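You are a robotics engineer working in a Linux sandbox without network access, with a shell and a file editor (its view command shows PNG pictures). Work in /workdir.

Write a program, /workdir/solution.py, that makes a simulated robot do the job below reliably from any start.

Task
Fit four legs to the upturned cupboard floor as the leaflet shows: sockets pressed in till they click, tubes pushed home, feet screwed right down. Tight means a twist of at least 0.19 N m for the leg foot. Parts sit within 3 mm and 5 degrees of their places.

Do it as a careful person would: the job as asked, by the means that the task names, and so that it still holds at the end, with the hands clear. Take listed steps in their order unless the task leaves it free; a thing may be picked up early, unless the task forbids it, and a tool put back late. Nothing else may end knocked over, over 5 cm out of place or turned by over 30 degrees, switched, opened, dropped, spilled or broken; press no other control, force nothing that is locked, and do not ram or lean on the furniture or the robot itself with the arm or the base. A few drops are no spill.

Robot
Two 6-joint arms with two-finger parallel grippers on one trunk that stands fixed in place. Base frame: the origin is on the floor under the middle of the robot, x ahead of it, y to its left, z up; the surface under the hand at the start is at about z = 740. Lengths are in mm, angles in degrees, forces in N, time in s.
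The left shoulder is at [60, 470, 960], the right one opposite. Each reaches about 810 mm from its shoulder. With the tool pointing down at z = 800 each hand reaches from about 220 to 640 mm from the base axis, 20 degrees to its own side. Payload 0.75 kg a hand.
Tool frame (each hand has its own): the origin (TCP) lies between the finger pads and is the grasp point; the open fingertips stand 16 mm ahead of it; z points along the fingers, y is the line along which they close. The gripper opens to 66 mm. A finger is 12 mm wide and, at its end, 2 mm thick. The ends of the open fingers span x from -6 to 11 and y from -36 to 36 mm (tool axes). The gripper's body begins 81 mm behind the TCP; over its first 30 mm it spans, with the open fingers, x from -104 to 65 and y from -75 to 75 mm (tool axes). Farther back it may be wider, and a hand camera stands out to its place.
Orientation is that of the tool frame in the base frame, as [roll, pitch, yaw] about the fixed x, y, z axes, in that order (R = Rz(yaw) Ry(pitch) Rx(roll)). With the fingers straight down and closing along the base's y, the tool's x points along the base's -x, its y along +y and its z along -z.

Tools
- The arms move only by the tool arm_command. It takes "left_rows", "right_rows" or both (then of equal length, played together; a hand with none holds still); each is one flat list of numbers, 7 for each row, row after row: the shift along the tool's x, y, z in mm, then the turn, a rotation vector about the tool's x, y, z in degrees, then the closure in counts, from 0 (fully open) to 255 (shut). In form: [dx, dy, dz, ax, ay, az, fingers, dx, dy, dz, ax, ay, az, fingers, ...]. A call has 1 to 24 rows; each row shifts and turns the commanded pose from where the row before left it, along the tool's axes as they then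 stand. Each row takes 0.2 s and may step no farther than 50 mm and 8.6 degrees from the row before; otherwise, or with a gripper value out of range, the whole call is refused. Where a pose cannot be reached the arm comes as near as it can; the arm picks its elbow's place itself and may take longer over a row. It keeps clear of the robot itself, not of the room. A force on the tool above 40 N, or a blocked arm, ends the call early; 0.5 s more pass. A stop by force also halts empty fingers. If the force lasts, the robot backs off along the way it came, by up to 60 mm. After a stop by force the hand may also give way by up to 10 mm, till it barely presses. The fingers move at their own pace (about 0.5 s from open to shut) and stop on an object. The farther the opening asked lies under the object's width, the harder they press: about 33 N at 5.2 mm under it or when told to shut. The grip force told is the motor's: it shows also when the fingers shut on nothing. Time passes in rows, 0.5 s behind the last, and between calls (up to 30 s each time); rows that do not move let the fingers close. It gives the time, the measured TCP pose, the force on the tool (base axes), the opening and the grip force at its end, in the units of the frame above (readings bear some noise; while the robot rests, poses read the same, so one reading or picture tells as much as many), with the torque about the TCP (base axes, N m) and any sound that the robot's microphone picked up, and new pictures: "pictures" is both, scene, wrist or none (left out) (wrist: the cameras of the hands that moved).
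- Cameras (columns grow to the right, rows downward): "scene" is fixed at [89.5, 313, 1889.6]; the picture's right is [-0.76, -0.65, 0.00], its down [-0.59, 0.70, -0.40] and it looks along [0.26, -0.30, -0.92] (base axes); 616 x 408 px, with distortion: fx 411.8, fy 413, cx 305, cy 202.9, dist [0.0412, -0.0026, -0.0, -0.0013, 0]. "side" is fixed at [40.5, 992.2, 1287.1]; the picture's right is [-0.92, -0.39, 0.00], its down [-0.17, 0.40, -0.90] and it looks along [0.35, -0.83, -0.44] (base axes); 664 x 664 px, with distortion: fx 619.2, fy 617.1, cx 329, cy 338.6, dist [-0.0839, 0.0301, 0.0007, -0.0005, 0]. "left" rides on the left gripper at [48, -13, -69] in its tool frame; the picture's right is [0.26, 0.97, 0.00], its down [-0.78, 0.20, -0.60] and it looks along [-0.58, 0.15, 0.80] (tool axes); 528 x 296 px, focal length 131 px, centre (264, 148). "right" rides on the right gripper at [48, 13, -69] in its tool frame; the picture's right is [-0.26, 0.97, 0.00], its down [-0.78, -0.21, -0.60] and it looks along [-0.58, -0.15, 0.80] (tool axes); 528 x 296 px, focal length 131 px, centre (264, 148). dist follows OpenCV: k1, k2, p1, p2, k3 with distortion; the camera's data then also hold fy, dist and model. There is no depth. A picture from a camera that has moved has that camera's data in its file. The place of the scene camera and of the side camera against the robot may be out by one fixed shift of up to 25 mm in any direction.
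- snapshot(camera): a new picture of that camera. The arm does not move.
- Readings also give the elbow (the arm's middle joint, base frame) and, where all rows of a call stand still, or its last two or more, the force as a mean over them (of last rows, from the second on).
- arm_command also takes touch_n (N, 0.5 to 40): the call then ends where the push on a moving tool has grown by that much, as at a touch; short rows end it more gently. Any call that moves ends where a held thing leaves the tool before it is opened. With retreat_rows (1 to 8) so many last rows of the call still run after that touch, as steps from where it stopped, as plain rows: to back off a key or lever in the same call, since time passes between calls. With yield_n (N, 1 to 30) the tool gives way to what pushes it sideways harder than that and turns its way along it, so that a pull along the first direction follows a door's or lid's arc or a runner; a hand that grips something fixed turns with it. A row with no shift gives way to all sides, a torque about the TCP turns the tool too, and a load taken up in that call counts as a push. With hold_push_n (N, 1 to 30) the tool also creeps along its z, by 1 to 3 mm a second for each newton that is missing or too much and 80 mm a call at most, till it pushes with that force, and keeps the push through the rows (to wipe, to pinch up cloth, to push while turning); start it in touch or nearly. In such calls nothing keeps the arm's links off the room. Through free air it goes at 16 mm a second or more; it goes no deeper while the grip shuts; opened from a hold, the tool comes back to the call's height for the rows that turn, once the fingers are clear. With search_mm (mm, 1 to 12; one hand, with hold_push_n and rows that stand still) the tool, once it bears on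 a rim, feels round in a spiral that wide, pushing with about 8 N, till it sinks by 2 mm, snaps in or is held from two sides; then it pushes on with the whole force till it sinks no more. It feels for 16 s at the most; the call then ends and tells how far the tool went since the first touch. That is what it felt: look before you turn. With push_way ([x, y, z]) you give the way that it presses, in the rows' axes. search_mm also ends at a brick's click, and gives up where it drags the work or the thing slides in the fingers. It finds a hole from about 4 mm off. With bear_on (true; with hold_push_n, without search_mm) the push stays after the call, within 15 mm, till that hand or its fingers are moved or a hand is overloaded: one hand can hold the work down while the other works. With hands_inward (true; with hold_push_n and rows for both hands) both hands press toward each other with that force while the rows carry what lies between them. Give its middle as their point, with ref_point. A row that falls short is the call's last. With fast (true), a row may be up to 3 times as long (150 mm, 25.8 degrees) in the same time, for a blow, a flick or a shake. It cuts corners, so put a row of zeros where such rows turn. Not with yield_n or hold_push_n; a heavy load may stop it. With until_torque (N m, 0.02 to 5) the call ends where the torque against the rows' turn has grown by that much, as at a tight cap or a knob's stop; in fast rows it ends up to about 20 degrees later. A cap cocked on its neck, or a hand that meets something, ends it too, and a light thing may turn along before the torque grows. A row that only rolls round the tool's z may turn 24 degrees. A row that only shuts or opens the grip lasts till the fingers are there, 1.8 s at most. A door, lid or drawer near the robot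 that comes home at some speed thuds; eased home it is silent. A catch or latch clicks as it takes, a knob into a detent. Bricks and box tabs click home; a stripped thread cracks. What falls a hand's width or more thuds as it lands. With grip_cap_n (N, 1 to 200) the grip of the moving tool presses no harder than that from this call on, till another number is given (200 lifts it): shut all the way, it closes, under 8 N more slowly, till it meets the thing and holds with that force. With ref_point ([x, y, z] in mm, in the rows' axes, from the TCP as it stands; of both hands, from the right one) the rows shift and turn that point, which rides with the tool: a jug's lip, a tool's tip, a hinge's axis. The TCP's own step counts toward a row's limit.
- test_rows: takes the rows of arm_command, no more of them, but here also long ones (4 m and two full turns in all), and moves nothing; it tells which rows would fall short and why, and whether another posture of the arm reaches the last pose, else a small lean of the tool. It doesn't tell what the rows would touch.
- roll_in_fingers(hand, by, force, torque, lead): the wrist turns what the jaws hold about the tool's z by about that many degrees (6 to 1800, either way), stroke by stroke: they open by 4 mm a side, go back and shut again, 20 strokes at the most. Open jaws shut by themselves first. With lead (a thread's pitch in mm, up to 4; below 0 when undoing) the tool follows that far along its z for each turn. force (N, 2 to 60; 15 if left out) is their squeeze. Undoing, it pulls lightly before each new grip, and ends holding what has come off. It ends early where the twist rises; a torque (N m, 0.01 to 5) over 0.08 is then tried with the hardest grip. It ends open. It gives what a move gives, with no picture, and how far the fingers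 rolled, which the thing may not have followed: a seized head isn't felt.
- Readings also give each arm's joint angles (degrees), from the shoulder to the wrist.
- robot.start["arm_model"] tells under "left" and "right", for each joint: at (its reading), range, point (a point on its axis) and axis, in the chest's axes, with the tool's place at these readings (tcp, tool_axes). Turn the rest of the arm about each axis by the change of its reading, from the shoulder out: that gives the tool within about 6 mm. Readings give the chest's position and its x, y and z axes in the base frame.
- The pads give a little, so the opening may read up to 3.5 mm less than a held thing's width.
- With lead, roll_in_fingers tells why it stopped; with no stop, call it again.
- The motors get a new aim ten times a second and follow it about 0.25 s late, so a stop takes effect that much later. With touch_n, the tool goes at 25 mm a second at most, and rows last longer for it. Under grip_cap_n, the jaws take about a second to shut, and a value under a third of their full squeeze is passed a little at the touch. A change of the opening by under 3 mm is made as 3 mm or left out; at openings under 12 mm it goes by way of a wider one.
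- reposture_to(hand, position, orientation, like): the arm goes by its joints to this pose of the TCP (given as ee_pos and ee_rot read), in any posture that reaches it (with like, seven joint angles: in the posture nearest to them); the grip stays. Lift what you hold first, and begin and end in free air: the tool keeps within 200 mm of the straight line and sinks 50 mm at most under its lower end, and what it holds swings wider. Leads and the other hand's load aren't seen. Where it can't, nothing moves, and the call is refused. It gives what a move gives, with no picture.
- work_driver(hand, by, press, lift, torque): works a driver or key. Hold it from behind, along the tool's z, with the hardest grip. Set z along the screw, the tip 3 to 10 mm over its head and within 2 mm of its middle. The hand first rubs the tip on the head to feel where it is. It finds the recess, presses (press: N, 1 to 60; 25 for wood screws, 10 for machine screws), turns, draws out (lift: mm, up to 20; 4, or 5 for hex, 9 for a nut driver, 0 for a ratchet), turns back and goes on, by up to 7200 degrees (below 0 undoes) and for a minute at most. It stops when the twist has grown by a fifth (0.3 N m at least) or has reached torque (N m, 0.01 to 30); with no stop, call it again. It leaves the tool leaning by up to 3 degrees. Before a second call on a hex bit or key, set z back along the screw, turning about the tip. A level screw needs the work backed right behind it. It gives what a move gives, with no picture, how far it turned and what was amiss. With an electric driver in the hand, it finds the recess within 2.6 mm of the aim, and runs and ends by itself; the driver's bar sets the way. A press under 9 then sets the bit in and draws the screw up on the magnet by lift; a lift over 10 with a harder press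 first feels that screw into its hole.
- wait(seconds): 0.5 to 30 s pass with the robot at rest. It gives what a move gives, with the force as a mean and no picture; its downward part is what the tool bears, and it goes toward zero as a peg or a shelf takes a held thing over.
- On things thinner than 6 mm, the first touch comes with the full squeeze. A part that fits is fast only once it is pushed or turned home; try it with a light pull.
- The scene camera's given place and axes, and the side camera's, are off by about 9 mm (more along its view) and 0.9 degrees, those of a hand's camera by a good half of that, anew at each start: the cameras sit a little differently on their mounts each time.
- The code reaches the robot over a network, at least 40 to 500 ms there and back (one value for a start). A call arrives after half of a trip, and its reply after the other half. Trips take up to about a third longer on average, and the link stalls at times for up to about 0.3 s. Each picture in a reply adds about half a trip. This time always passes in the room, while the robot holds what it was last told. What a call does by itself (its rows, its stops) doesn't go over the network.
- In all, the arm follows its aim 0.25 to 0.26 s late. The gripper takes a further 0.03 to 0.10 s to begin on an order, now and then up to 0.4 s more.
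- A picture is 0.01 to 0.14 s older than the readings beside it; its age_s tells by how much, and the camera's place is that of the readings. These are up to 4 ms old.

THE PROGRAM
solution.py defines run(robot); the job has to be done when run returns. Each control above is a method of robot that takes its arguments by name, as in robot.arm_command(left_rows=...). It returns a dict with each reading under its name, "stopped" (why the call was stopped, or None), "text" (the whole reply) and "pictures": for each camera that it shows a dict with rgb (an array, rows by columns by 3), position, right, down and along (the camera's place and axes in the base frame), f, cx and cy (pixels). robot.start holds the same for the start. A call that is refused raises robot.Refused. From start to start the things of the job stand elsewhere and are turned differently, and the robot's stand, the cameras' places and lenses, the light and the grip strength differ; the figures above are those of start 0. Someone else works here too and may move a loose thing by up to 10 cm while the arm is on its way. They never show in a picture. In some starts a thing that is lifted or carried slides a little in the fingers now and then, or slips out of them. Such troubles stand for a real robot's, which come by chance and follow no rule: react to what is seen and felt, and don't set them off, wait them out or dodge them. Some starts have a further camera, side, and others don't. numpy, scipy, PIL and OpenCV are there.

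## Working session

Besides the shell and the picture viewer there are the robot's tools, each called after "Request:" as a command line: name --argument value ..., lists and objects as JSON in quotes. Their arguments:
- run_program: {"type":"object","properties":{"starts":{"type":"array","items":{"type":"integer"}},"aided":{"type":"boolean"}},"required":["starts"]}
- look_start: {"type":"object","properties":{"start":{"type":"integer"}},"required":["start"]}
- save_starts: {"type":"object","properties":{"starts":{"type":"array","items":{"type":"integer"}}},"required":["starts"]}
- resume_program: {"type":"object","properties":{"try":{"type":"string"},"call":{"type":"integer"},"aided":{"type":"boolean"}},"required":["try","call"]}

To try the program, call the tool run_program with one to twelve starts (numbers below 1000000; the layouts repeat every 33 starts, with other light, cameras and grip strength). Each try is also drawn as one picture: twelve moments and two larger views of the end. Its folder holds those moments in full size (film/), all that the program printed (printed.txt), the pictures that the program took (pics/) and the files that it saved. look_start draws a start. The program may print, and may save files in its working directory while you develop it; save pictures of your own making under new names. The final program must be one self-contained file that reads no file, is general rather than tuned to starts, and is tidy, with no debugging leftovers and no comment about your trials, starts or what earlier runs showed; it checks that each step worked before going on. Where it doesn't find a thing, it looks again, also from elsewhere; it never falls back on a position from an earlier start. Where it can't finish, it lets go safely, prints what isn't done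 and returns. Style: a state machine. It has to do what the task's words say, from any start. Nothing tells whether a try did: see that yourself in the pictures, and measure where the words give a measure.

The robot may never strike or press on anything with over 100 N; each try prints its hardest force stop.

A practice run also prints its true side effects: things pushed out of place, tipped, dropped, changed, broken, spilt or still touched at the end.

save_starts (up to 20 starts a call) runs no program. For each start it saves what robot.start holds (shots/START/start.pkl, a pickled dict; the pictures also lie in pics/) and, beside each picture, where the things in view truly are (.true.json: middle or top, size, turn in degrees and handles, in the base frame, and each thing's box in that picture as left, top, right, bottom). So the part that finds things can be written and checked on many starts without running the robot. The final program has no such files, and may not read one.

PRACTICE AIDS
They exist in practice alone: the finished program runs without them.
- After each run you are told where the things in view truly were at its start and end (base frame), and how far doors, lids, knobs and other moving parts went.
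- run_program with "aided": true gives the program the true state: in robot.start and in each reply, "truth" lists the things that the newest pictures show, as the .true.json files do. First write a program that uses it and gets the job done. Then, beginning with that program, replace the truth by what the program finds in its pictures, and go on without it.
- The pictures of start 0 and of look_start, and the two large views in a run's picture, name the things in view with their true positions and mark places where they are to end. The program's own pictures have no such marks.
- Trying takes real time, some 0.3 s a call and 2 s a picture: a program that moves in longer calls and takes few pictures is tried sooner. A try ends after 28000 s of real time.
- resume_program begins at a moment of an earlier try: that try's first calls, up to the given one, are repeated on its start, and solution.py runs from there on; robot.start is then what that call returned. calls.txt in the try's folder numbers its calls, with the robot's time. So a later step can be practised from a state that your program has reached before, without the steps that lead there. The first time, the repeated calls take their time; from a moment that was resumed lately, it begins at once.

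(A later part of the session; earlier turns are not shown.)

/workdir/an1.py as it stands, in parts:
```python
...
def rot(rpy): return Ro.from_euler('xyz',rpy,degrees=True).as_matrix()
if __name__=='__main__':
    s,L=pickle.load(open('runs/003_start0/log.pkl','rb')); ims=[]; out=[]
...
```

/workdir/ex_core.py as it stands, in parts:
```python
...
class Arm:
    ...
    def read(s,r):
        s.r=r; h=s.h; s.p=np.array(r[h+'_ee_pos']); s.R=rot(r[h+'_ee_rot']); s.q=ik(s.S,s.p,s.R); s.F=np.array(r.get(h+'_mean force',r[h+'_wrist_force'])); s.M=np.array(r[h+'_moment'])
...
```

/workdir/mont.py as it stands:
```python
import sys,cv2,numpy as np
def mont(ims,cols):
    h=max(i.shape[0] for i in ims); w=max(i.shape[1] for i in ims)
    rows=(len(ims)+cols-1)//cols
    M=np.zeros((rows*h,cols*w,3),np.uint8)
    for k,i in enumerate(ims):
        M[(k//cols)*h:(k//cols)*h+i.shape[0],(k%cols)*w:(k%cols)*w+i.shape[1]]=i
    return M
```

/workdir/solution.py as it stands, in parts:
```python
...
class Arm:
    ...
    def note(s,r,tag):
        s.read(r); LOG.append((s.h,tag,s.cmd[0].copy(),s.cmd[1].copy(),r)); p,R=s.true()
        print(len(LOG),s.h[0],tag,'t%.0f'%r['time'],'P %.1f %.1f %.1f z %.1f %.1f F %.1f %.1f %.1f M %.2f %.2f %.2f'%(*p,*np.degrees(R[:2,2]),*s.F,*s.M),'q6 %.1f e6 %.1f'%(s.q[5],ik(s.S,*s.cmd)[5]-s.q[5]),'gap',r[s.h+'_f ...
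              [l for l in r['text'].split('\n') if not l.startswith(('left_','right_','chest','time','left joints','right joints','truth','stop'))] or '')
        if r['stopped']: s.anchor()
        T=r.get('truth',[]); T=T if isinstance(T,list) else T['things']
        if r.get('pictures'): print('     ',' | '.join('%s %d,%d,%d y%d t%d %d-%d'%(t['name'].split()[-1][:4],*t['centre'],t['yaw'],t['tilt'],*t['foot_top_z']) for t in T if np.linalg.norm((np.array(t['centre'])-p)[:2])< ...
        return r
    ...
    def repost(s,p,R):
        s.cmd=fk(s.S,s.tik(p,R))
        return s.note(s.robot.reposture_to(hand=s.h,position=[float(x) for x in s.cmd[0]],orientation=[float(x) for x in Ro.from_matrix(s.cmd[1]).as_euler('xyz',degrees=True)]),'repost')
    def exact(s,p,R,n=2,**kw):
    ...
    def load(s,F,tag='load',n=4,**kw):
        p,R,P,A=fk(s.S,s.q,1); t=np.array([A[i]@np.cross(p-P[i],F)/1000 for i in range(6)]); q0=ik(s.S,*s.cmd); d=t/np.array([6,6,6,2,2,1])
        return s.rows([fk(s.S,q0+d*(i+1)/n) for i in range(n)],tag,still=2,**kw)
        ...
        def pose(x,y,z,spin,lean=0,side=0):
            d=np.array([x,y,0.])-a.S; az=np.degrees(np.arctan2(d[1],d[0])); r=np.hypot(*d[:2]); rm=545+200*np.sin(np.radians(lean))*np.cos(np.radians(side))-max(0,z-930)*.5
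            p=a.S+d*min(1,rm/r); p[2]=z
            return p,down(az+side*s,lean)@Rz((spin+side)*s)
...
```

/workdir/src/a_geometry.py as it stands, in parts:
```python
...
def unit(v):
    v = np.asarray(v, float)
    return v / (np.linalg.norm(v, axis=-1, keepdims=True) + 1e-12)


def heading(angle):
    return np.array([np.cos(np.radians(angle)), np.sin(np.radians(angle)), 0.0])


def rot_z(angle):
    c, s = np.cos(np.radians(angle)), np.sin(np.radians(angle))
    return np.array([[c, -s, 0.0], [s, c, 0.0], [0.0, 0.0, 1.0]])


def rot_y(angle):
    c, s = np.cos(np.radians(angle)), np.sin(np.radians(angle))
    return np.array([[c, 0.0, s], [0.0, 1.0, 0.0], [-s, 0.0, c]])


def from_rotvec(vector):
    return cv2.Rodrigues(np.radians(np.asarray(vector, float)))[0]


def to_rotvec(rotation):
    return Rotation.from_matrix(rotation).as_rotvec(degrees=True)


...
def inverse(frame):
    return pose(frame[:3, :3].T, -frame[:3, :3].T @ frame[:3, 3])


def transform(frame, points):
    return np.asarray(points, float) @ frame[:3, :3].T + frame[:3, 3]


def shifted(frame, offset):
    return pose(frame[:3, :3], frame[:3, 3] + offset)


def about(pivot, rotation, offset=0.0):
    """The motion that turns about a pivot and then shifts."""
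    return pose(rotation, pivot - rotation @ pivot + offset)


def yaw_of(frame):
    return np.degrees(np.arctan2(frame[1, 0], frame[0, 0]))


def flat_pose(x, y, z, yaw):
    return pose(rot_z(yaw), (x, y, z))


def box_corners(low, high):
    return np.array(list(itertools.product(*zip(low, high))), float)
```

View /workdir/v/a.png

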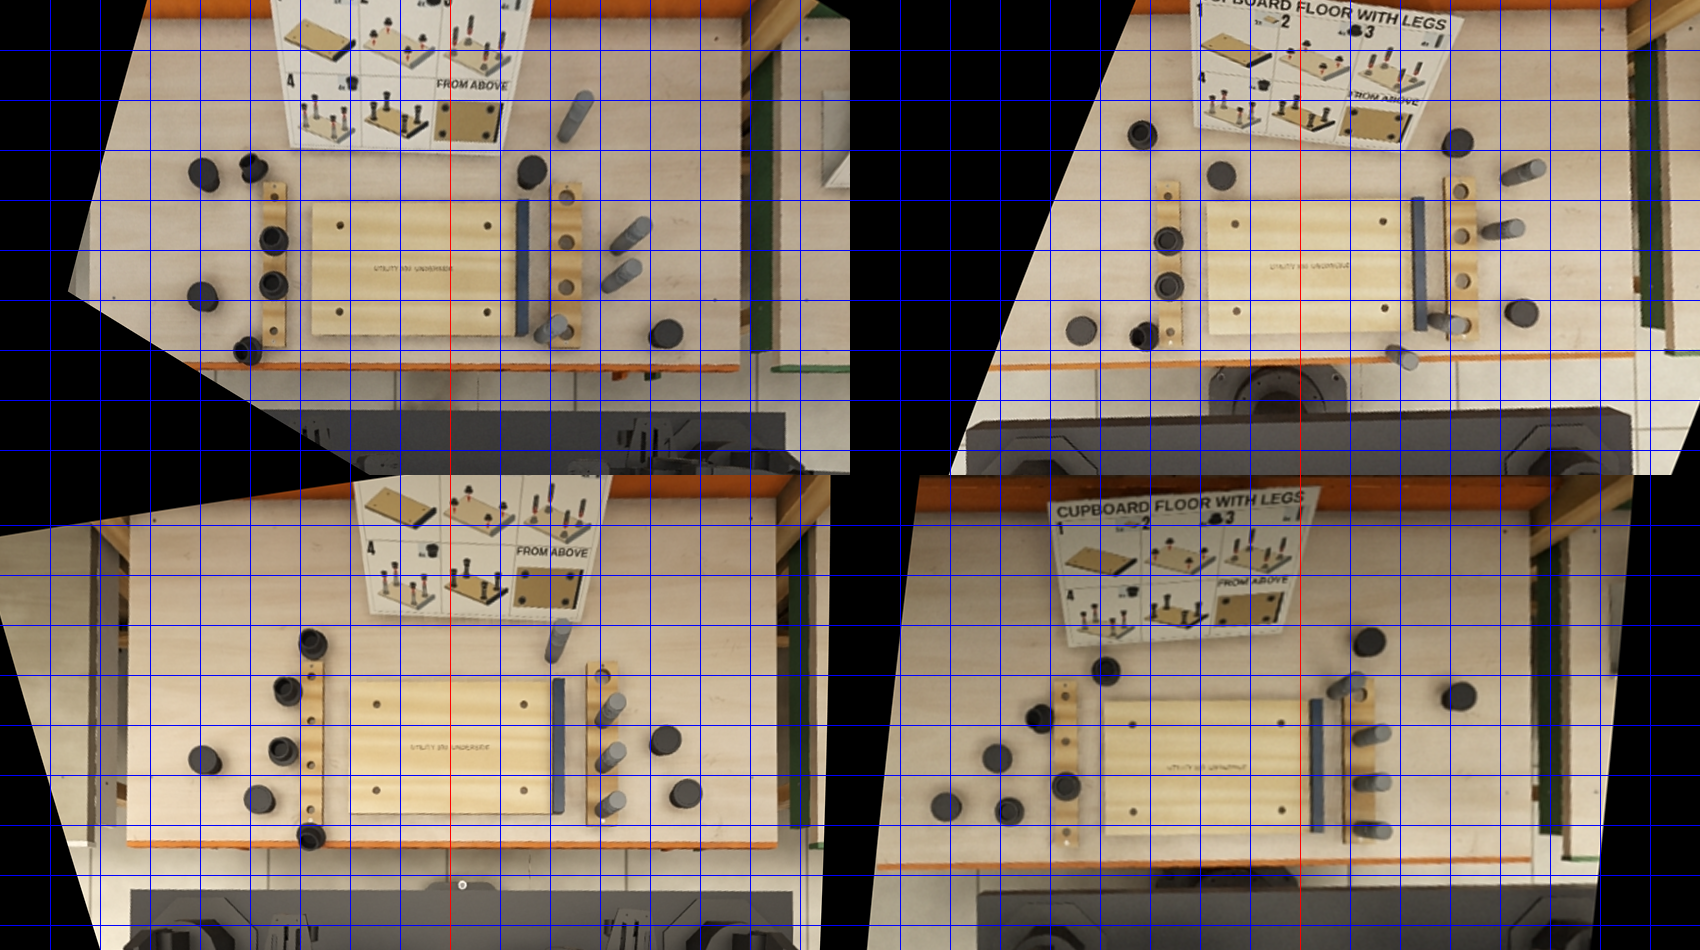

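```bash
cd /workdir && cat > src/b_kinematics.py <<'E'


# ---------------------------------------------------------------------------------------------
# Arm kinematics and the shape of the hand
# ---------------------------------------------------------------------------------------------

UPPER_ARM, FOREARM, WRIST_TO_TCP = 305.85, 300.0, 199.72
ELBOW_OFFSET = 11.27
FULL_OPENING = 66.0
FINGERTIP_Z = 15.5


def forward(shoulder, q):
    """The tool's pose at these joint angles."""
    plane = rot_z(q[0])
    forearm = plane @ rot_y(q[1] + q[2])
    tool = forearm @ rot_z(q[3]) @ rot_y(q[4]) @ rot_z(q[5])
    elbow = shoulder + plane @ rot_y(q[1] + ELBOW_OFFSET)[:, 2] * UPPER_ARM
    return pose(tool, elbow + forearm[:, 2] * FOREARM + tool[:, 2] * WRIST_TO_TCP)


def backward(shoulder, tool):
    """The joint angles for a tool pose, elbow up; a pose out of reach gives a straight arm."""
    wrist = tool[:3, 3] - tool[:3, 2] * WRIST_TO_TCP - shoulder
    swing = np.degrees(np.arctan2(wrist[1], wrist[0]))
    cosine = (wrist @ wrist - UPPER_ARM ** 2 - FOREARM ** 2) / (2 * UPPER_ARM * FOREARM)
    bend = np.arccos(np.clip(cosine, -1, 1))
    lift = np.degrees(np.arctan2(np.hypot(wrist[0], wrist[1]), wrist[2])
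                      - np.arctan2(FOREARM * np.sin(bend), UPPER_ARM + FOREARM * np.cos(bend)))
    bend = np.degrees(bend)
    rest = (rot_z(swing) @ rot_y(lift + bend)).T @ tool[:3, :3]
    hand = np.degrees([np.arctan2(rest[1, 2], rest[0, 2]), np.arccos(np.clip(rest[2, 2], -1, 1)),
                       np.arctan2(rest[2, 1], -rest[2, 0])])
    return np.array([swing, lift - ELBOW_OFFSET, bend + ELBOW_OFFSET, *hand])


def joint_torques(shoulder, q, force):
    """The joint torques (N m) with which the tool exerts a force."""
    here = forward(shoulder, q)[:3, 3]
    moved = np.array([forward(shoulder, q + step)[:3, 3] for step in np.eye(6) * 0.01])
    return (moved - here) @ force / np.radians(0.01) / 1000


def tool_down(azimuth, lean=0.0):
    """Fingers down, tips leaning towards the azimuth, the camera on the other side."""
    return rot_z(azimuth) @ rot_y(180.0 - lean)


def finger_corners(opening, side, margin=0.0):
    """The corners of one finger in the tool's frame."""
    inner = opening / 2 - margin
    corners = []
    for z, x_low, x_high, thickness in ((FINGERTIP_Z + margin, -5, 6, 3), (-62, -27, 29, 27)):
        for x in (x_low - margin, x_high + margin):
            corners += [(x, side * y, z) for y in (inner, inner + thickness + 2 * margin)]
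    return np.array(corners, float)


RAIL = box_corners((-40, -76, -110), (30, 76, -62))
E
cat > src/c_view.py <<'E'


# ---------------------------------------------------------------------------------------------
# Pictures
# ---------------------------------------------------------------------------------------------

RED, YELLOW = 0, 1


def camera_pose(picture):
    """The camera's pose as the robot gives it."""
    left, _, right = np.linalg.svd(np.array([picture[k] for k in ("right", "down", "along")], float).T)
    return pose(left @ right, picture["position"])


class View:
    """A picture without distortion, with the pose of its camera and its colour cues."""

    def __init__(self, picture, camera):
        self.camera = camera
        self.focal = np.array([picture["f"], picture.get("fy", picture["f"])])
        self.centre = np.array([picture["cx"], picture["cy"]]) - 0.5
        rgb = np.asarray(picture["rgb"], np.float32)
        self.size = rgb.shape[:2]
        self.blocked = np.zeros(self.size, np.uint8)
        if picture.get("dist") is not None:
            matrix = np.array([[self.focal[0], 0, self.centre[0]], [0, self.focal[1], self.centre[1]], [0, 0, 1]])
            lens = np.array(picture["dist"], float)
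            rgb = cv2.undistort(rgb, matrix, lens)
            self.blocked[cv2.undistort(np.ones(self.size, np.float32), matrix, lens) < 0.99] = 1
        self.rgb = cv2.GaussianBlur(rgb, (0, 0), 0.6) + 4.0
        self.log = np.log(cv2.GaussianBlur(rgb, (0, 0), 1.0) + 8.0)
        level = np.percentile(self.rgb[..., 0], 85)
        self.channels = [self.rgb[..., 0] / level, 3.0 * np.log(self.rgb[..., 1] / self.rgb[..., 2])]

    @property
    def eye(self):
        return self.camera[:3, 3]

    def local(self, points):
        return (np.asarray(points, float) - self.eye) @ self.camera[:3, :3]

    def project(self, points):
        """Pixels of points; those behind the camera fall far outside the picture."""
        local = self.local(points)
        pixels = local[..., :2] / np.maximum(local[..., 2:], 1.0) * self.focal + self.centre
        return np.where(local[..., 2:] > 1.0, pixels, -1e4)

    def rays(self, pixels):
        flat = (pixels - self.centre) / self.focal
        return np.concatenate([flat, np.ones_like(flat[..., :1])], -1) @ self.camera[:3, :3].T

    def sample(self, image, pixels, outside=np.nan):
        return map_coordinates(image, [pixels[..., 1], pixels[..., 0]], order=1, cval=outside, output=float)

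    def paint(self, mask, corners, value=1):
        """Fills the outline of a convex solid, as far as it lies in front of the camera."""
        local = self.local(corners)
        front, back = local[local[:, 2] > 3.0], local[local[:, 2] <= 3.0]
        if not len(front):
            return mask
        if len(back):
            a, b = np.repeat(front, len(back), 0), np.tile(back, (len(front), 1))
            front = np.vstack([front, a + (b - a) * ((a[:, 2] - 3.0) / (a[:, 2] - b[:, 2]))[:, None]])
        pixels = front[:, :2] / front[:, 2:] * self.focal + self.centre
        cv2.fillConvexPoly(mask, cv2.convexHull(np.round(pixels * 8).astype(np.int32)), value, cv2.LINE_8, 3)
        return mask

    def mask(self, solids, grow=0):
        """Where the solids are in the picture, grown by some pixels."""
        mask = np.zeros(self.size, np.uint8)
        for corners in solids:
            self.paint(mask, corners)
        return cv2.dilate(mask, np.ones((2 * grow + 1,) * 2, np.uint8)) if grow else mask

    def block_hand(self, tool, opening, margin):
        solids = [finger_corners(opening, side, margin) for side in (-1, 1)] + [RAIL]
        self.blocked |= self.mask([transform(tool, corners) for corners in solids], grow=1)

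    def from_above(self, image, grid):
        """An image laid over a grid of points; nan where the camera does not see them."""
        pixels = self.project(grid)
        seen = self.sample(self.blocked, pixels, 1.0) == 0
        return np.where(seen, self.sample(image, pixels), np.nan)


def level_grid(frame, x_range, y_range, step):
    """Points of a frame's xy plane; x runs along the first axis."""
    x, y = np.meshgrid(np.arange(*x_range, step), np.arange(*y_range, step), indexing="ij")
    return transform(frame, np.stack([x, y, np.zeros_like(x)], -1))


def best_match(layers, grid, template, angles, allowed=None):
    """Where and how turned a template (a function of x and y that gives weights) fits best."""
    step = np.linalg.norm(grid[1, 0] - grid[0, 0])
    offsets = level_grid(pose(), (-300, 300 + step / 2), (-300, 300 + step / 2), step)
    layers = [np.nan_to_num(layer).astype(np.float32) for layer in layers]
    best = (-np.inf, None, None)
    for angle in angles:
        local = offsets @ rot_z(angle)
        score = sum(cv2.filter2D(layer, -1, weights.astype(np.float32), borderType=cv2.BORDER_CONSTANT)
                    for layer, weights in zip(layers, template(local[..., 0], local[..., 1])))
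        if allowed is not None:
            score = np.where(allowed, score, -np.inf)
        index = np.unravel_index(np.argmax(score), score.shape)
        if score[index] > best[0]:
            best = (score[index], grid[index], angle)
    return best[0] * step ** 2, best[1], best[2]


# ---------------------------------------------------------------------------------------------
# Fitting models to the edges in pictures
# ---------------------------------------------------------------------------------------------

@dataclass
class Edges:
    """Points of a model's outline; across each normal the picture's channel should rise."""
    points: np.ndarray
    normals: np.ndarray
    channel: np.ndarray

    @staticmethod
    def along(view, points, tangents, uphill, channel, busy):
        """Keeps those of the points that are in plain sight; uphill is a direction in the picture."""
        pixels = view.project(points)
        direction = view.project(points + 0.1 * tangents) - pixels
        normals = unit(np.stack([-direction[:, 1], direction[:, 0]], -1))
        normals *= np.sign(np.sum(normals * uphill, -1, keepdims=True))
        keep = (view.sample(busy, pixels, 1.0) == 0) & (np.abs(normals).sum(-1) > 0)
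        return Edges(points[keep], normals[keep], np.full(keep.sum(), channel))

    @staticmethod
    def join(pieces):
        return Edges(*(np.concatenate(column) for column in
                       zip(*((e.points, e.normals, e.channel) for e in pieces))))

    def only(self, keep):
        return Edges(self.points[keep], self.normals[keep], self.channel[keep])


@dataclass
class Fit:
    """A fitted pose, the share of the outline that the pictures confirm, and its information."""
    frame: np.ndarray
    found: int
    share: float
    information: np.ndarray


def find_steps(view, edges, reach):
    """For each outline point the pixel of the clearest rise within reach, and whether there is one."""
    pixels = view.project(edges.points)
    offsets = np.arange(-reach - 1.5, reach + 1.51, 0.5)
    lines = pixels[:, None] + edges.normals[:, None] * offsets[None, :, None]
    values = np.zeros(lines.shape[:2])
    for index, image in enumerate(view.channels):
        chosen = edges.channel == index
        values[chosen] = view.sample(image, lines[chosen])
    rise = np.nan_to_num(values[:, 4:] - values[:, :-4], nan=-1.0)
    offsets = offsets[2:-2]
    peak = np.argmax(rise * (1 - 0.4 * (offsets / (reach + 1)) ** 2), axis=1)
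    inner = np.clip(peak, 1, len(offsets) - 2)
    rows = np.arange(len(peak))
    before, top, after = (rise[rows, inner + k] for k in (-1, 0, 1))
    shift = offsets[inner] + np.clip(0.25 * (before - after) / np.minimum(before - 2 * top + after, -1e-6), -0.5, 0.5)
    return pixels + edges.normals * shift[:, None], (peak == inner) & (top > 0.06)


def align(views, outline, frame, pivot, spread, reaches, axes=np.eye(3)):
    """Moves a model until its outline lies on the pictures' edges.

    outline(view, frame) gives the model's Edges. The model may turn about the pivot and shift by
    about spread (degrees about, then mm along the axes).
    """
    scale = np.kron(np.eye(2), axes.T) / np.asarray(spread, float)[:, None]
    prior = scale.T @ scale
    twist = np.zeros(6)
    errors, expected, information = np.zeros(0), 0, np.zeros((6, 6))
    for reach in reaches:
        motion = about(pivot, from_rotvec(twist[:3]), twist[3:])
        slopes, errors, expected = [np.zeros((0, 6))], [np.zeros(0)], 0
        for view in views:
            edges = outline(view, motion @ frame)
            if not len(edges.points):
                continue
            expected += len(edges.points)
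            steps, found = find_steps(view, edges, reach)
            edges, steps = edges.only(found), steps[found]
            local = view.local(edges.points)
            across = edges.normals * view.focal / local[:, 2:]
            pull = np.c_[across, -np.sum(across * local[:, :2], 1) / local[:, 2]] @ view.camera[:3, :3].T
            slopes.append(np.c_[np.radians(np.cross(edges.points - pivot - twist[3:], pull)), pull])
            errors.append(np.sum((steps - view.project(edges.points)) * edges.normals, 1))
        slopes, errors = np.vstack(slopes), np.concatenate(errors)
        change = np.zeros(6)
        for width in np.array([0.6, 0.4, 0.25, 0.2, 0.2]) * max(reach, 2.5):
            weights = 1 / (1 + ((errors - slopes @ change) / width) ** 2)
            information = (slopes.T * weights) @ slopes
            change = np.linalg.solve(information + prior, (slopes.T * weights) @ errors - prior @ twist)
        twist = twist + change
        errors = errors - slopes @ change
    found = int(np.sum(np.abs(errors) < 1.0))
    return Fit(about(pivot, from_rotvec(twist[:3]), twist[3:]) @ frame, found, found / max(expected, 1), information)


# ---------------------------------------------------------------------------------------------
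# The panel
# ---------------------------------------------------------------------------------------------

LIP = box_corners((-130, -222, TABLE_Z - BOARD_Z), (130, -200, LIP_Z - BOARD_Z))
BOARD = box_corners((-130, -200, TABLE_Z - BOARD_Z), (130, 200, 0))


def panel_edges(view, panel, busy):
    """The edges of the board, the lip and the holes, as this camera sees them."""
    eye = transform(inverse(panel), view.eye)
    low, top = TABLE_Z - BOARD_Z, LIP_Z - BOARD_Z
    (x, y), lip = BOARD_HALF, -BOARD_HALF[1] - LIP_WIDTH
    lines = [((-x, -y + 12), (-x, y - 3), low if eye[0] < -x else 0, (1, 0), YELLOW),
             ((x, -y + 12), (x, y - 3), low if eye[0] > x else 0, (-1, 0), YELLOW),
             ((-x + 3, y), (x - 3, y), low if eye[1] > y else 0, (0, -1), YELLOW),
             ((-x + 8, -y), (x - 8, -y), 0 if eye[1] > -y else top, (0, 1), RED),
             ((-x + 8, lip), (x - 8, lip), low if eye[1] < lip else top, (0, -1), RED)]
    curves = []
    for start, end, z, uphill, channel in lines:
        points = np.linspace((*start, z), (*end, z), int(np.linalg.norm(np.subtract(end, start)) / 4))
        curves.append((points, unit(points[1] - points[0]), np.array([*uphill, 0.0]), channel))
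    ring = np.array([heading(a) for a in range(0, 360, 30)])
    curves += [((*hole, 0) + HOLE_RADIUS * ring, np.cross(UP, ring), ring, RED) for hole in HOLES]
    pieces = []
    for points, tangents, uphill, channel in curves:
        world = transform(panel, points)
        uphill = view.project(transform(panel, points + 0.1 * uphill)) - view.project(world)
        pieces.append(Edges.along(view, world, tangents @ panel[:3, :3].T, uphill, channel, busy))
    return Edges.join(pieces)


def panel_template(x, y):
    def within(margin):
        return (np.abs(x) < BOARD_HALF[0] + margin) & (np.abs(y) < BOARD_HALF[1] + margin)
    lip = (np.abs(x) < BOARD_HALF[0]) & (np.abs(y + BOARD_HALF[1] + LIP_WIDTH / 2) < LIP_WIDTH / 2)
    return [1.0 * within(0) + 1.0 * (within(0) & ~within(-30)) - 2.0 * (within(32) & ~within(0)), 2.0 * lip]


def search_panel(view, guess, reach, turn):
    """Finds the panel roughly, by its yellow board and its blue lip, near a guessed pose."""
    grid = level_grid(guess, (-reach - 170, reach + 170), (-reach - 250, reach + 250), 5.0)
    red, green, blue = (view.from_above(view.log[..., k], grid) for k in range(3))
    if np.isfinite(red).sum() < 500:
        return guess
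    bright = red > np.nanpercentile(red, 80) - 0.45
    yellow = green - blue
    split = np.mean(np.percentile(yellow[bright], [20, 90]))
    board = np.where(bright & (red - green < 0.35), np.clip((yellow - split) / 0.05, -1, 1), 0.0)
    lip = ~bright & (blue - red > np.median((blue - red)[bright]) + 0.35)
    allowed = np.linalg.norm(grid - guess[:3, 3], axis=-1) <= reach
    _, middle, angle = best_match([board, lip], grid, panel_template, np.arange(-turn, turn + 0.1, 3.0), allowed)
    return pose(guess[:3, :3] @ rot_z(angle), middle)
E
cat > build.sh <<'E'
#!/bin/bash
# build.sh lib  -> lib.py (all modules) ; build.sh dev FILE -> solution.py with hooks ; build.sh final
cd /workdir
cat src/[a-y]_*.py > lib.py
if [ "$1" = dev ]; then cat lib.py src/z_debug.py $2 > solution.py; fi
if [ "$1" = final ]; then cp lib.py solution.py; fi
E
chmod +x build.sh; ./build.sh lib
cat > t1.py <<'E'
from lib import *
import pickle,time
from mont import mont
np.set_printoptions(precision=2,suppress=True,linewidth=200)
def toolpose(r,h): return pose(Rotation.from_euler('xyz',r[h+'_ee_rot'],degrees=True).as_matrix(),r[h+'_ee_pos'])
def draw(view,E,sc=1.5):
    im=np.clip(view.rgb[...,::-1],0,255).astype(np.uint8); im=(255*(im/255.)**.75).astype(np.uint8); im[view.blocked>0,0]=120
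    im=cv2.resize(im,None,fx=sc,fy=sc,interpolation=cv2.INTER_CUBIC)
    if E is not None and len(E.points):
        st,ok=find_steps(view,E,2); u=view.project(E.points); ok&=np.linalg.norm(st-u,axis=1)<1
        for p,o in zip(u,ok): im[int(np.clip((p[1]+.5)*sc,0,im.shape[0]-1)),int(np.clip((p[0]+.5)*sc,0,im.shape[1]-1))]=(0,255,0) if o else (0,0,255)
    return im
if __name__=='__main__':
  ims=[]; OUT={}
  for st in (3,4,8,9,12,15):
    s,L=pickle.load(open('runs/024_start%d/log.pkl'%st,'rb')); T=s['truth']; T=T if isinstance(T,list) else T['things']
    c=[t for t in T if 'panel' in t['name']][0]['centre']; P=flat_pose(c[0],c[1]+11,758,0)
    l=[l for l in L if l and l[1]=='scene'][0]; p=l[4]['pictures']['scene']; v=View(p,camera_pose(p)); t0=time.time()
    G=search_panel(v,flat_pose(450,0,758,0),300,30); t1=time.time()
    f=align([v],lambda v,F:panel_edges(v,F,v.blocked),G,G[:3,3],[1,1,5,20,20,15],(4,3,2,2))
    print(st,'scene',G[:3,3]-P[:3,3],yaw_of(G),f.frame[:3,3]-P[:3,3],to_rotvec(f.frame[:3,:3]),f.found,'%.2f'%f.share,'%.2f %.2f'%(t1-t0,time.time()-t1))
    for h in ('left','right'):
        o=[]
        for i,l in enumerate([l for l in L if l and l[1]=='cal' and l[0]==h]):
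            p=l[4]['pictures'][h]; v=View(p,camera_pose(p)); v.block_hand(toolpose(l[4],h),66,5)
            G=search_panel(v,P,50,9); piv=v.eye*[1,1,0]+[0,0,758]
            f=align([v],lambda v,F:panel_edges(v,F,v.blocked),G,piv,[4,4,4,15,15,10],(10,8,6,4,3,2,2))
            o.append('%d/%.2f'%(f.found,f.share)); OUT[st,h,i]=(f,piv,l[4],P)
            if f.share<.7 or (i==0 and st==3): ims.append(draw(v,panel_edges(v,f.frame,v.blocked),1)); cv2.putText(ims[-1],'%d %s %d'%(st,h,i),(5,20),0,.7,(0,255,0),2)
        print('  ',h,o)
  cv2.imwrite('v/a.png',mont(ims[:15],3)); pickle.dump(OUT,open('calfits.pkl','wb'))
E
python3 t1.py
```

```text
3 scene [-5.  5.  0.] 0.0 [-6.43  5.02  6.47] [ 0.58 -0.86 -0.08] 424 1.00 0.25 0.02
   left ['220/0.98', '137/0.99', '137/0.87', '183/0.96', '157/0.82', '183/0.95', '226/0.86', '164/0.86', '105/1.00', '221/0.97']
   right ['284/0.98', '208/0.94', '133/0.91', '210/0.94', '190/0.94', '247/0.98', '226/0.95', '193/0.95', '118/1.00', '226/0.95']
4 scene [10. -5.  0.] 0.0 [ 2.75  8.54 26.89] [ 1.1  -0.41  1.01] 423 1.00 0.25 0.02
   left ['233/0.94', '128/0.86', '160/0.93', '190/0.92', '138/0.73', '226/0.87', '231/0.85', '171/0.83', '113/0.94', '220/0.89']
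   right ['184/0.63', '196/1.00', '140/0.99', '198/0.98', '188/0.97', '277/0.93', '225/0.95', '182/0.95', '105/1.00', '221/0.96']
8 scene [15. 10.  0.] 0.0 [ 9.46 18.54 19.69] [1.58 1.03 0.67] 347 0.82 0.24 0.02
   left ['197/0.85', '100/0.54', '106/0.76', '156/0.76', '131/0.72', '195/0.89', '177/0.75', '175/0.88', '83/0.90', '149/0.73']
   right ['231/0.85', '186/0.99', '146/0.88', '173/0.84', '155/0.77', '203/0.96', '200/0.80', '151/0.78', '131/0.98', '242/0.93']
9 scene [10. 10.  0.] 0.0 [ 3.11 12.28 16.84] [ 1.02 -1.37  0.15] 422 0.99 0.21 0.02
   left ['219/0.99', '157/0.96', '138/0.97', '201/1.00', '128/0.72', '202/1.00', '230/0.90', '178/0.89', '89/0.98', '219/0.96']
   right ['245/1.00', '186/1.00', '156/0.99', '209/0.97', '162/0.77', '204/1.00', '251/0.99', '179/0.99', '145/1.00', '223/0.84']
12 scene [ -5. -25.   0.] 0.0 [-10.98 -20.83   2.04] [ 0.16 -0.28 -0.04] 420 0.99 0.24 0.02
   left ['244/1.00', '178/0.98', '143/0.97', '204/0.97', '126/0.76', '242/0.94', '221/0.91', '182/0.91', '81/1.00', '205/0.99']
   right ['186/0.67', '188/0.99', '153/0.99', '200/0.96', '190/0.95', '247/1.00', '225/0.94', '171/0.90', '119/1.00', '227/0.98']
15 scene [10. 20.  0.] 0.0 [ 3.26 26.44 27.82] [ 1.79 -0.23  0.36] 369 0.87 0.24 0.02
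   left ['238/0.99', '136/0.99', '159/0.90', '192/0.91', '184/0.92', '214/0.99', '275/0.95', '174/0.88', '125/0.97', '220/0.93']
   right ['122/0.45', '201/0.96', '146/0.95', '198/0.94', '152/0.88', '134/0.47', '155/0.71', '201/0.86', '68/0.79', '153/0.75']
```

View /workdir/v/a.png

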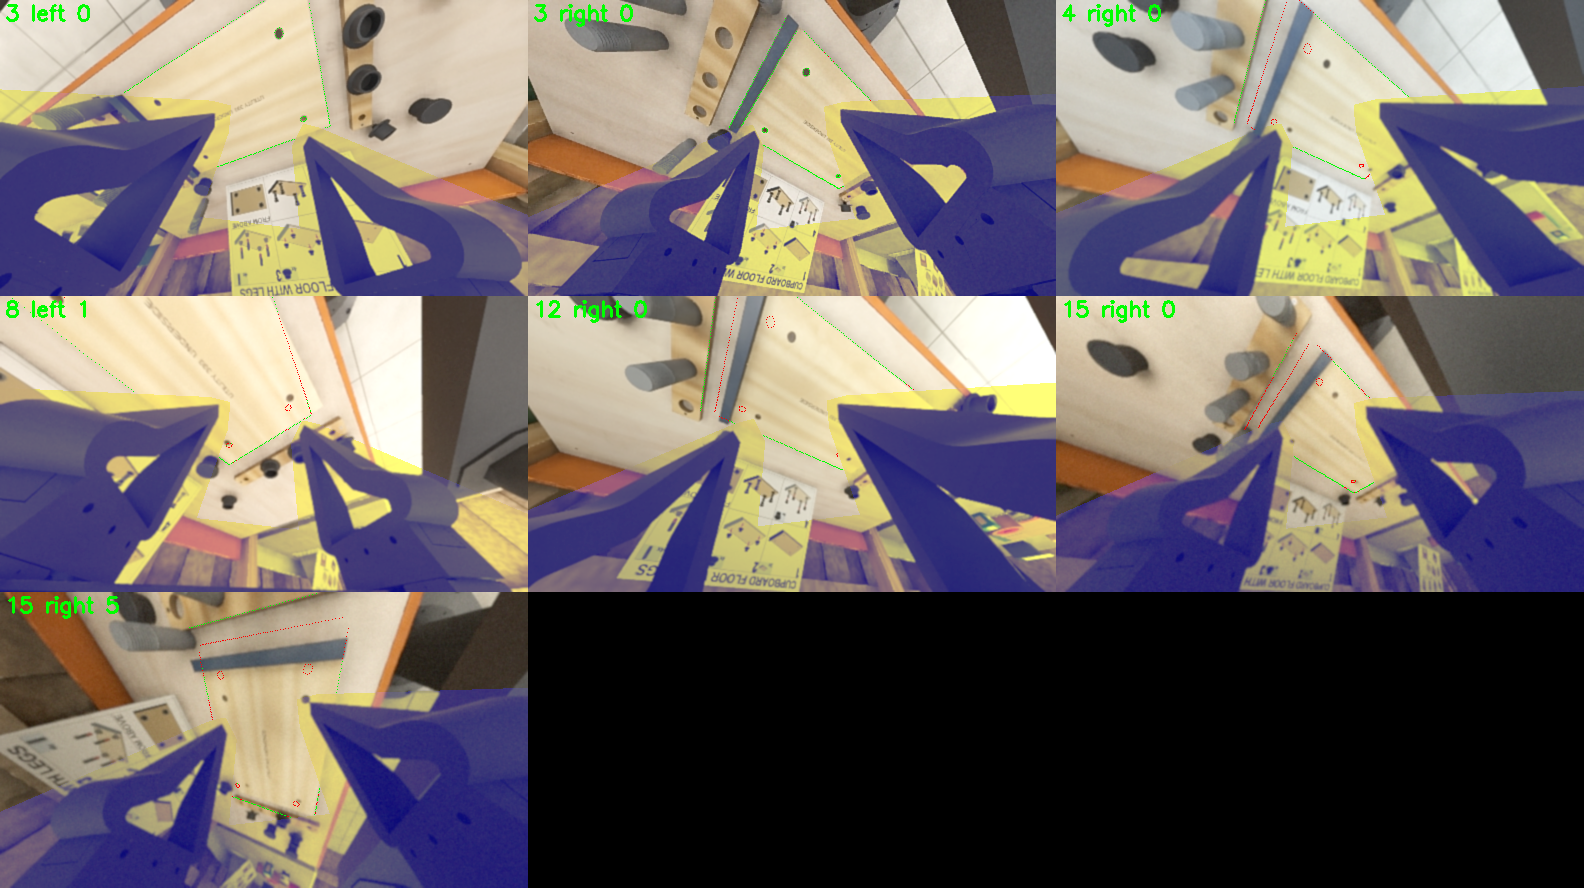

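```bash
cd /workdir && cat >> src/c_view.py <<'E'


def align_panel(view, guess, doubt):
    """Fits the panel in a hand camera's picture, trying start points up to doubt mm from the guess."""
    def outline(v, frame):
        return panel_edges(v, frame, v.blocked)

    pivot = np.array([*view.eye[:2], BOARD_Z])
    spread = (4, 4, 4, 15, 15, 10)
    steps = np.arange(-doubt, doubt + 1, 20)
    fits = [align([view], outline, shifted(guess, (x, y, 0)), pivot, spread, (8, 6, 4, 3))
            for x in steps for y in steps]
    best = max(fits, key=lambda fit: fit.found * fit.share)
    return align([view], outline, best.frame, pivot, spread, (3, 2, 2))
E
python3 - <<'E'
import re
s=open('/workdir/src/b_kinematics.py').read()
s=s.replace("RAIL = box_corners((-40, -76, -110), (30, 76, -62))","RAIL = box_corners((-40, -76, -110), (30, 76, -76))")
open('/workdir/src/b_kinematics.py','w').write(s)
E
./build.sh lib
cat > t2.py <<'E'
from t1 import *
OUT={}
for st in (3,4,8,9,12,15):
    s,L=pickle.load(open('runs/024_start%d/log.pkl'%st,'rb')); T=s['truth']; T=T if isinstance(T,list) else T['things']
    c=[t for t in T if 'panel' in t['name']][0]['centre']; P=flat_pose(c[0],c[1]+11,758,0)
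    for h in ('left','right'):
        o=[]; t0=time.time()
        for i,l in enumerate([l for l in L if l and l[1]=='cal' and l[0]==h]):
            p=l[4]['pictures'][h]; v=View(p,camera_pose(p)); v.block_hand(toolpose(l[4],h),66,5)
            f=align_panel(v,shifted(P,(13,-17,0)),40)
            o.append('%d/%.2f'%(f.found,f.share)); OUT[st,h,i]=(f,v.camera,toolpose(l[4],h),P,l[4])
        print(st,h,o,time.time()-t0)
pickle.dump(OUT,open('calfits.pkl','wb'))
E
python3 t2.py
cat > t3.py <<'E'
from t1 import *
import sys
OUT=pickle.load(open('calfits.pkl','rb'))
def grav(S,q):
    a=np.radians([q[1]+11.27,q[1]+q[2]]); T=forward(S,q); z=T[:3,2]; A=rot_z(q[0])[:,1]; B=rot_z(q[0])@rot_y(q[1]+q[2]); C=B@rot_z(q[3])
    h=np.cross(z,-UP); t3=np.sin(a[1])+.25*h@A
    return np.array([0,1.6*np.sin(a[0])+t3,t3,h@B[:,2],h@C[:,1],0])
for mode in (0,1,2):
  print('mode',mode)
  for st in (3,4,8,9,12,15):
    for h in ('left','right'):
        S=np.array([60,470 if h=='left' else -470,960.]); D=[OUT[st,h,i] for i in range(10)]; M=inverse(D[0][2])@D[0][1]; Q=[backward(S,d[2]) for d in D]; G=[grav(S,q) for q in Q]
        def cam(x,i):
            dq=x[:6]+(x[15:21]*G[i] if mode else 0)
            if mode==2:
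                r=D[i][4]; F=np.array(r[h+'_wrist_force']); Mo=np.array(r[h+'_moment']); T=forward(S,Q[i]); tq=joint_torques(S,Q[i],F)+np.array([np.radians(to_rotvec(forward(S,Q[i]+e*.01)[:3,:3]@T[:3,:3].T))@Mo/np.radians(.01) for e in np.eye(6)])
                dq=dq+x[21:27]*np.tanh(tq/np.array([1,1.5,1.5,.3,.3,.06]))
            return forward(S+x[12:15],Q[i]+dq)@pose(from_rotvec(x[6:9]),x[9:12])@pose(None,M[:3,3])@pose(M[:3,:3])
        def tw(x,i):
            f,c0,_,P,_=D[i]; piv=np.array([*c0[:2,3],758]); m=c0@inverse(cam(x,i))@P@inverse(f.frame)
            return np.r_[to_rotvec(m[:3,:3]),transform(m,piv)-piv]
        W=[np.linalg.cholesky(np.linalg.inv(np.linalg.inv(d[0].information+np.eye(6)*1e-3)+np.diag([.15,.15,.15,.6,.6,.6])**2)).T for d in D]
        sig=np.r_[1,1,1,3,3,3,1,1,1,5,5,5,5,5,3,[.7]*6,[.2]*6]
        so=least_squares(lambda x:np.concatenate([W[i]@tw(x,i) for i in range(10)]+[x/sig]),np.zeros(27),loss='soft_l1',f_scale=2,max_nfev=12); x=so.x
        E=np.array([tw(x,i) for i in range(10)])
        print(st,h[0],'%.0f'%so.cost,'rms',np.sqrt((E**2).mean(0)),*(('dq',x[:6],'m',x[6:12].round(1),x[12:15].round(1)) if mode==0 else (x[16:20],) if mode==1 else (x[21:],)))
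E
python3 t3.py
```

```text
3 left ['219/0.97', '137/0.99', '142/0.90', '183/0.96', '156/0.82', '261/0.97', '227/0.87', '165/0.86', '170/1.00', '222/0.98'] 3.465310573577881
3 right ['284/0.98', '209/0.95', '132/0.90', '208/0.93', '190/0.94', '289/0.96', '227/0.95', '192/0.94', '209/0.99', '227/0.96'] 2.182494640350342
4 left ['233/0.94', '128/0.86', '159/0.92', '189/0.91', '152/0.80', '254/0.89', '232/0.85', '171/0.83', '161/0.95', '221/0.90'] 3.084301233291626
4 right ['278/0.99', '197/1.00', '139/0.98', '198/0.98', '188/0.97', '290/0.93', '225/0.95', '183/0.96', '201/1.00', '218/0.95'] 3.403019428253174
8 left ['195/0.84', '130/0.71', '106/0.76', '158/0.77', '132/0.73', '273/0.90', '175/0.74', '175/0.88', '169/0.88', '149/0.73'] 3.822981357574463
8 right ['231/0.85', '185/0.98', '146/0.88', '173/0.84', '157/0.78', '263/0.95', '201/0.81', '151/0.78', '202/0.97', '242/0.93'] 3.901610851287842
9 left ['219/0.99', '158/0.97', '140/0.98', '201/1.00', '162/0.88', '257/0.92', '230/0.90', '178/0.89', '166/0.98', '219/0.96'] 3.8027303218841553
9 right ['245/1.00', '186/1.00', '157/0.99', '209/0.97', '191/0.98', '277/1.00', '250/0.99', '179/0.99', '215/1.00', '222/0.84'] 3.723654270172119
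12 left ['243/1.00', '178/0.98', '142/0.97', '204/0.97', '172/1.00', '305/0.98', '222/0.91', '183/0.92', '170/0.94', '205/0.99'] 2.6944820880889893
12 right ['269/0.99', '187/0.99', '153/1.00', '198/0.95', '191/0.96', '280/1.00', '225/0.94', '170/0.89', '202/1.00', '228/0.99'] 3.279233455657959
15 left ['238/0.99', '136/0.99', '158/0.90', '193/0.92', '186/0.93', '235/0.88', '275/0.95', '174/0.88', '164/0.97', '219/0.93'] 3.258808135986328
15 right ['240/0.97', '198/0.94', '147/0.95', '199/0.95', '148/0.85', '254/0.83', '193/0.89', '197/0.84', '189/0.91', '189/0.97'] 3.412433385848999
mode 0
3 l 23 rms [0.29 0.68 0.12 0.73 1.13 2.98] dq [-0.18 -0.07 -0.75  0.02  2.24 -1.22] m [ 0.1  0.2 -0.1 -0.1  1.9  2.7] [ 5.3  2.7 -7.5]
3 r 15 rms [0.29 0.42 0.14 0.38 0.51 1.34] dq [ 0.43  0.15  0.15 -1.02 -0.23 -1.84] m [ 0.1 -0.1 -0.2  1.6 -4.6 -6. ] [1.1 1.2 2.4]
4 l 47 rms [1.02 0.7  0.58 2.53 1.35 5.1 ] dq [-0.12 -0.41  0.03 -0.57 -1.09 -1.85] m [ -0.2  -0.2  -0.2   5.8  -1.2 -10.3] [-2.1  1.8 -5.2]
4 r 14 rms [0.22 0.64 0.14 0.3  0.57 1.65] dq [ 0.14  0.25 -0.26  0.51 -2.08  1.63] m [ 0.5 -0.2  0.2 -5.5 -6.3  6.2] [-6.3 -0.4  0.9]
8 l 28 rms [0.45 0.68 0.21 0.8  0.94 4.12] dq [-0.06 -0.19 -0.38 -0.35  2.37  0.72] m [-0.1  0.1  0.1 -0.5  1.9 -9.5] [ 7.5  1.7 -6.6]
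8 r 14 rms [0.34 0.44 0.15 0.36 0.48 1.66] dq [-0.09  0.34 -0.31  0.57  0.79 -1.42] m [-0.5  0.2 -0.2 -0.6 -3.9  5.1] [ 2.9 -0.3  1.6]
9 l 25 rms [0.26 0.77 0.13 0.79 0.83 4.01] dq [ 0.72 -0.15 -0.45 -2.18  1.18  3.34] m [ 0.2 -0.1  0.3  1.5 -0.5 -7.2] [ 2.1  2.3 -5.1]
9 r 65 rms [1.52 0.57 0.13 0.3  0.58 1.63] dq [ 0.18  0.75 -0.24 -1.74  3.47 -0.7 ] m [ 0.   0.  -0.1 -8.7 -4.8  7.7] [10.   3.8  3.3]
12 l 18 rms [0.21 0.63 0.13 0.78 0.8  2.53] dq [ 0.17 -0.13 -0.44 -0.89 -0.53  3.96] m [-0.1  0.5  0.4  0.5  2.7 -5.8] [-3.1  2.6 -5.5]
12 r 15 rms [0.27 0.34 0.13 0.4  0.59 1.14] dq [ 0.21  0.06 -0.26  0.05 -0.29  1.94] m [ 0.   0.1  0.2 -6.3  3.  10.5] [-0.3  1.1  0.7]
15 l 28 rms [0.4  0.65 0.24 0.49 1.5  3.07] dq [-0.52 -1.06  0.84  0.32 -1.22 -0.4 ] m [ 0.4  0.4 -0.   3.7  0.8 -3.6] [ 1.7  0.7 -6.9]
15 r 58 rms [1.31 0.76 0.17 0.43 1.46 4.58] dq [-0.64 -0.11  0.38  1.74 -0.89  0.95] m [-0.4  0.3  0.1  0.2 -1.1 -4.8] [-2.5  3.   2.5]
mode 1
3 l 20 rms [0.29 0.6  0.12 0.57 1.09 2.72] [-0.09 -0.17 -0.26  0.5 ]
3 r 14 rms [0.29 0.42 0.14 0.41 0.52 1.37] [-0.06  0.04 -0.13  0.02]
4 l 47 rms [1.01 0.67 0.58 2.5  1.34 5.01] [-0.15 -0.05  0.03  0.31]
4 r 14 rms [0.22 0.63 0.14 0.3  0.55 1.56] [ 0.15  0.06  0.09 -0.09]
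8 l 24 rms [0.43 0.66 0.21 0.7  0.93 3.75] [-0.34 -0.22  0.02  0.7 ]
8 r 12 rms [0.34 0.41 0.14 0.29 0.5  1.64] [ 0.13 -0.17 -0.41 -0.07]
9 l 21 rms [0.24 0.7  0.12 0.59 0.84 3.65] [-0.22 -0.2  -0.34  0.53]
9 r 78 rms [1.54 0.65 0.13 0.42 0.88 2.04] [-0.25 -0.71 -1.25 -0.46]
12 l 15 rms [0.19 0.57 0.13 0.64 0.71 2.27] [-0.19 -0.13 -0.28  0.5 ]
12 r 14 rms [0.29 0.32 0.12 0.39 0.6  1.14] [ 0.05 -0.08 -0.24 -0.14]
15 l 25 rms [0.39 0.62 0.24 0.41 1.46 2.96] [-0.24  0.69  0.12  0.32]
15 r 58 rms [1.31 0.75 0.17 0.43 1.45 4.44] [ 0.13  0.45  0.01 -0.18]
mode 2
3 l 18 rms [0.3  0.6  0.11 0.57 0.99 2.63] [ 0.01 -0.05 -0.02  0.04  0.08  0.08]
3 r 13 rms [0.28 0.41 0.13 0.45 0.48 1.39] [-0.02  0.12 -0.02 -0.01  0.02 -0.01]
4 l 44 rms [0.99 0.69 0.56 2.44 1.55 4.96] [ 0.06  0.01 -0.03  0.14  0.06  0.01]
4 r 12 rms [0.22 0.61 0.13 0.31 0.5  1.54] [ 0.04  0.06  0.02  0.1   0.03 -0.03]
8 l 22 rms [0.4  0.68 0.2  0.78 0.78 3.59] [-0.01 -0.08  0.11  0.01 -0.06  0.1 ]
8 r 12 rms [0.33 0.39 0.14 0.24 0.44 1.48] [-0.04  0.07 -0.06  0.03  0.05 -0.04]
9 l 19 rms [0.24 0.7  0.11 0.47 0.78 3.51] [-0.06 -0.04  0.02 -0.06  0.04  0.07]
9 r 62 rms [1.51 0.58 0.1  0.25 0.42 1.5 ] [-0.    0.13 -0.11  0.06  0.01 -0.05]
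12 l 14 rms [0.18 0.56 0.11 0.59 0.71 2.11] [-0.01  0.08 -0.03 -0.02  0.02  0.06]
12 r 14 rms [0.29 0.32 0.12 0.41 0.62 1.1 ] [ 0.03 -0.01 -0.01 -0.04  0.    0.  ]
15 l 23 rms [0.38 0.59 0.21 0.53 1.45 2.82] [ 0.    0.05 -0.05 -0.01  0.12  0.08]
15 r 56 rms [1.28 0.76 0.18 0.53 1.46 4.46] [-0.02 -0.03  0.04  0.1  -0.06  0.02]
```

```bash
cd /workdir && cat > t4.py <<'E'
from t1 import *
OUT=pickle.load(open('calfits.pkl','rb')); ims=[]
for st,h,i in [(9,'left',0),(9,'left',3),(9,'left',5),(12,'left',8),(4,'left',4),(9,'right',9)]:
    f,c0,T,P,r=OUT[st,h,i]; v=View(r['pictures'][h],c0); v.block_hand(T,66,5); b=v.blocked.copy(); v.blocked[:]=0
    ims.append(draw(v,panel_edges(v,f.frame,b),2)[:400,:])
cv2.imwrite('v/a.png',mont(ims,2))
E
python3 t4.py
```

```text
(no output)
```

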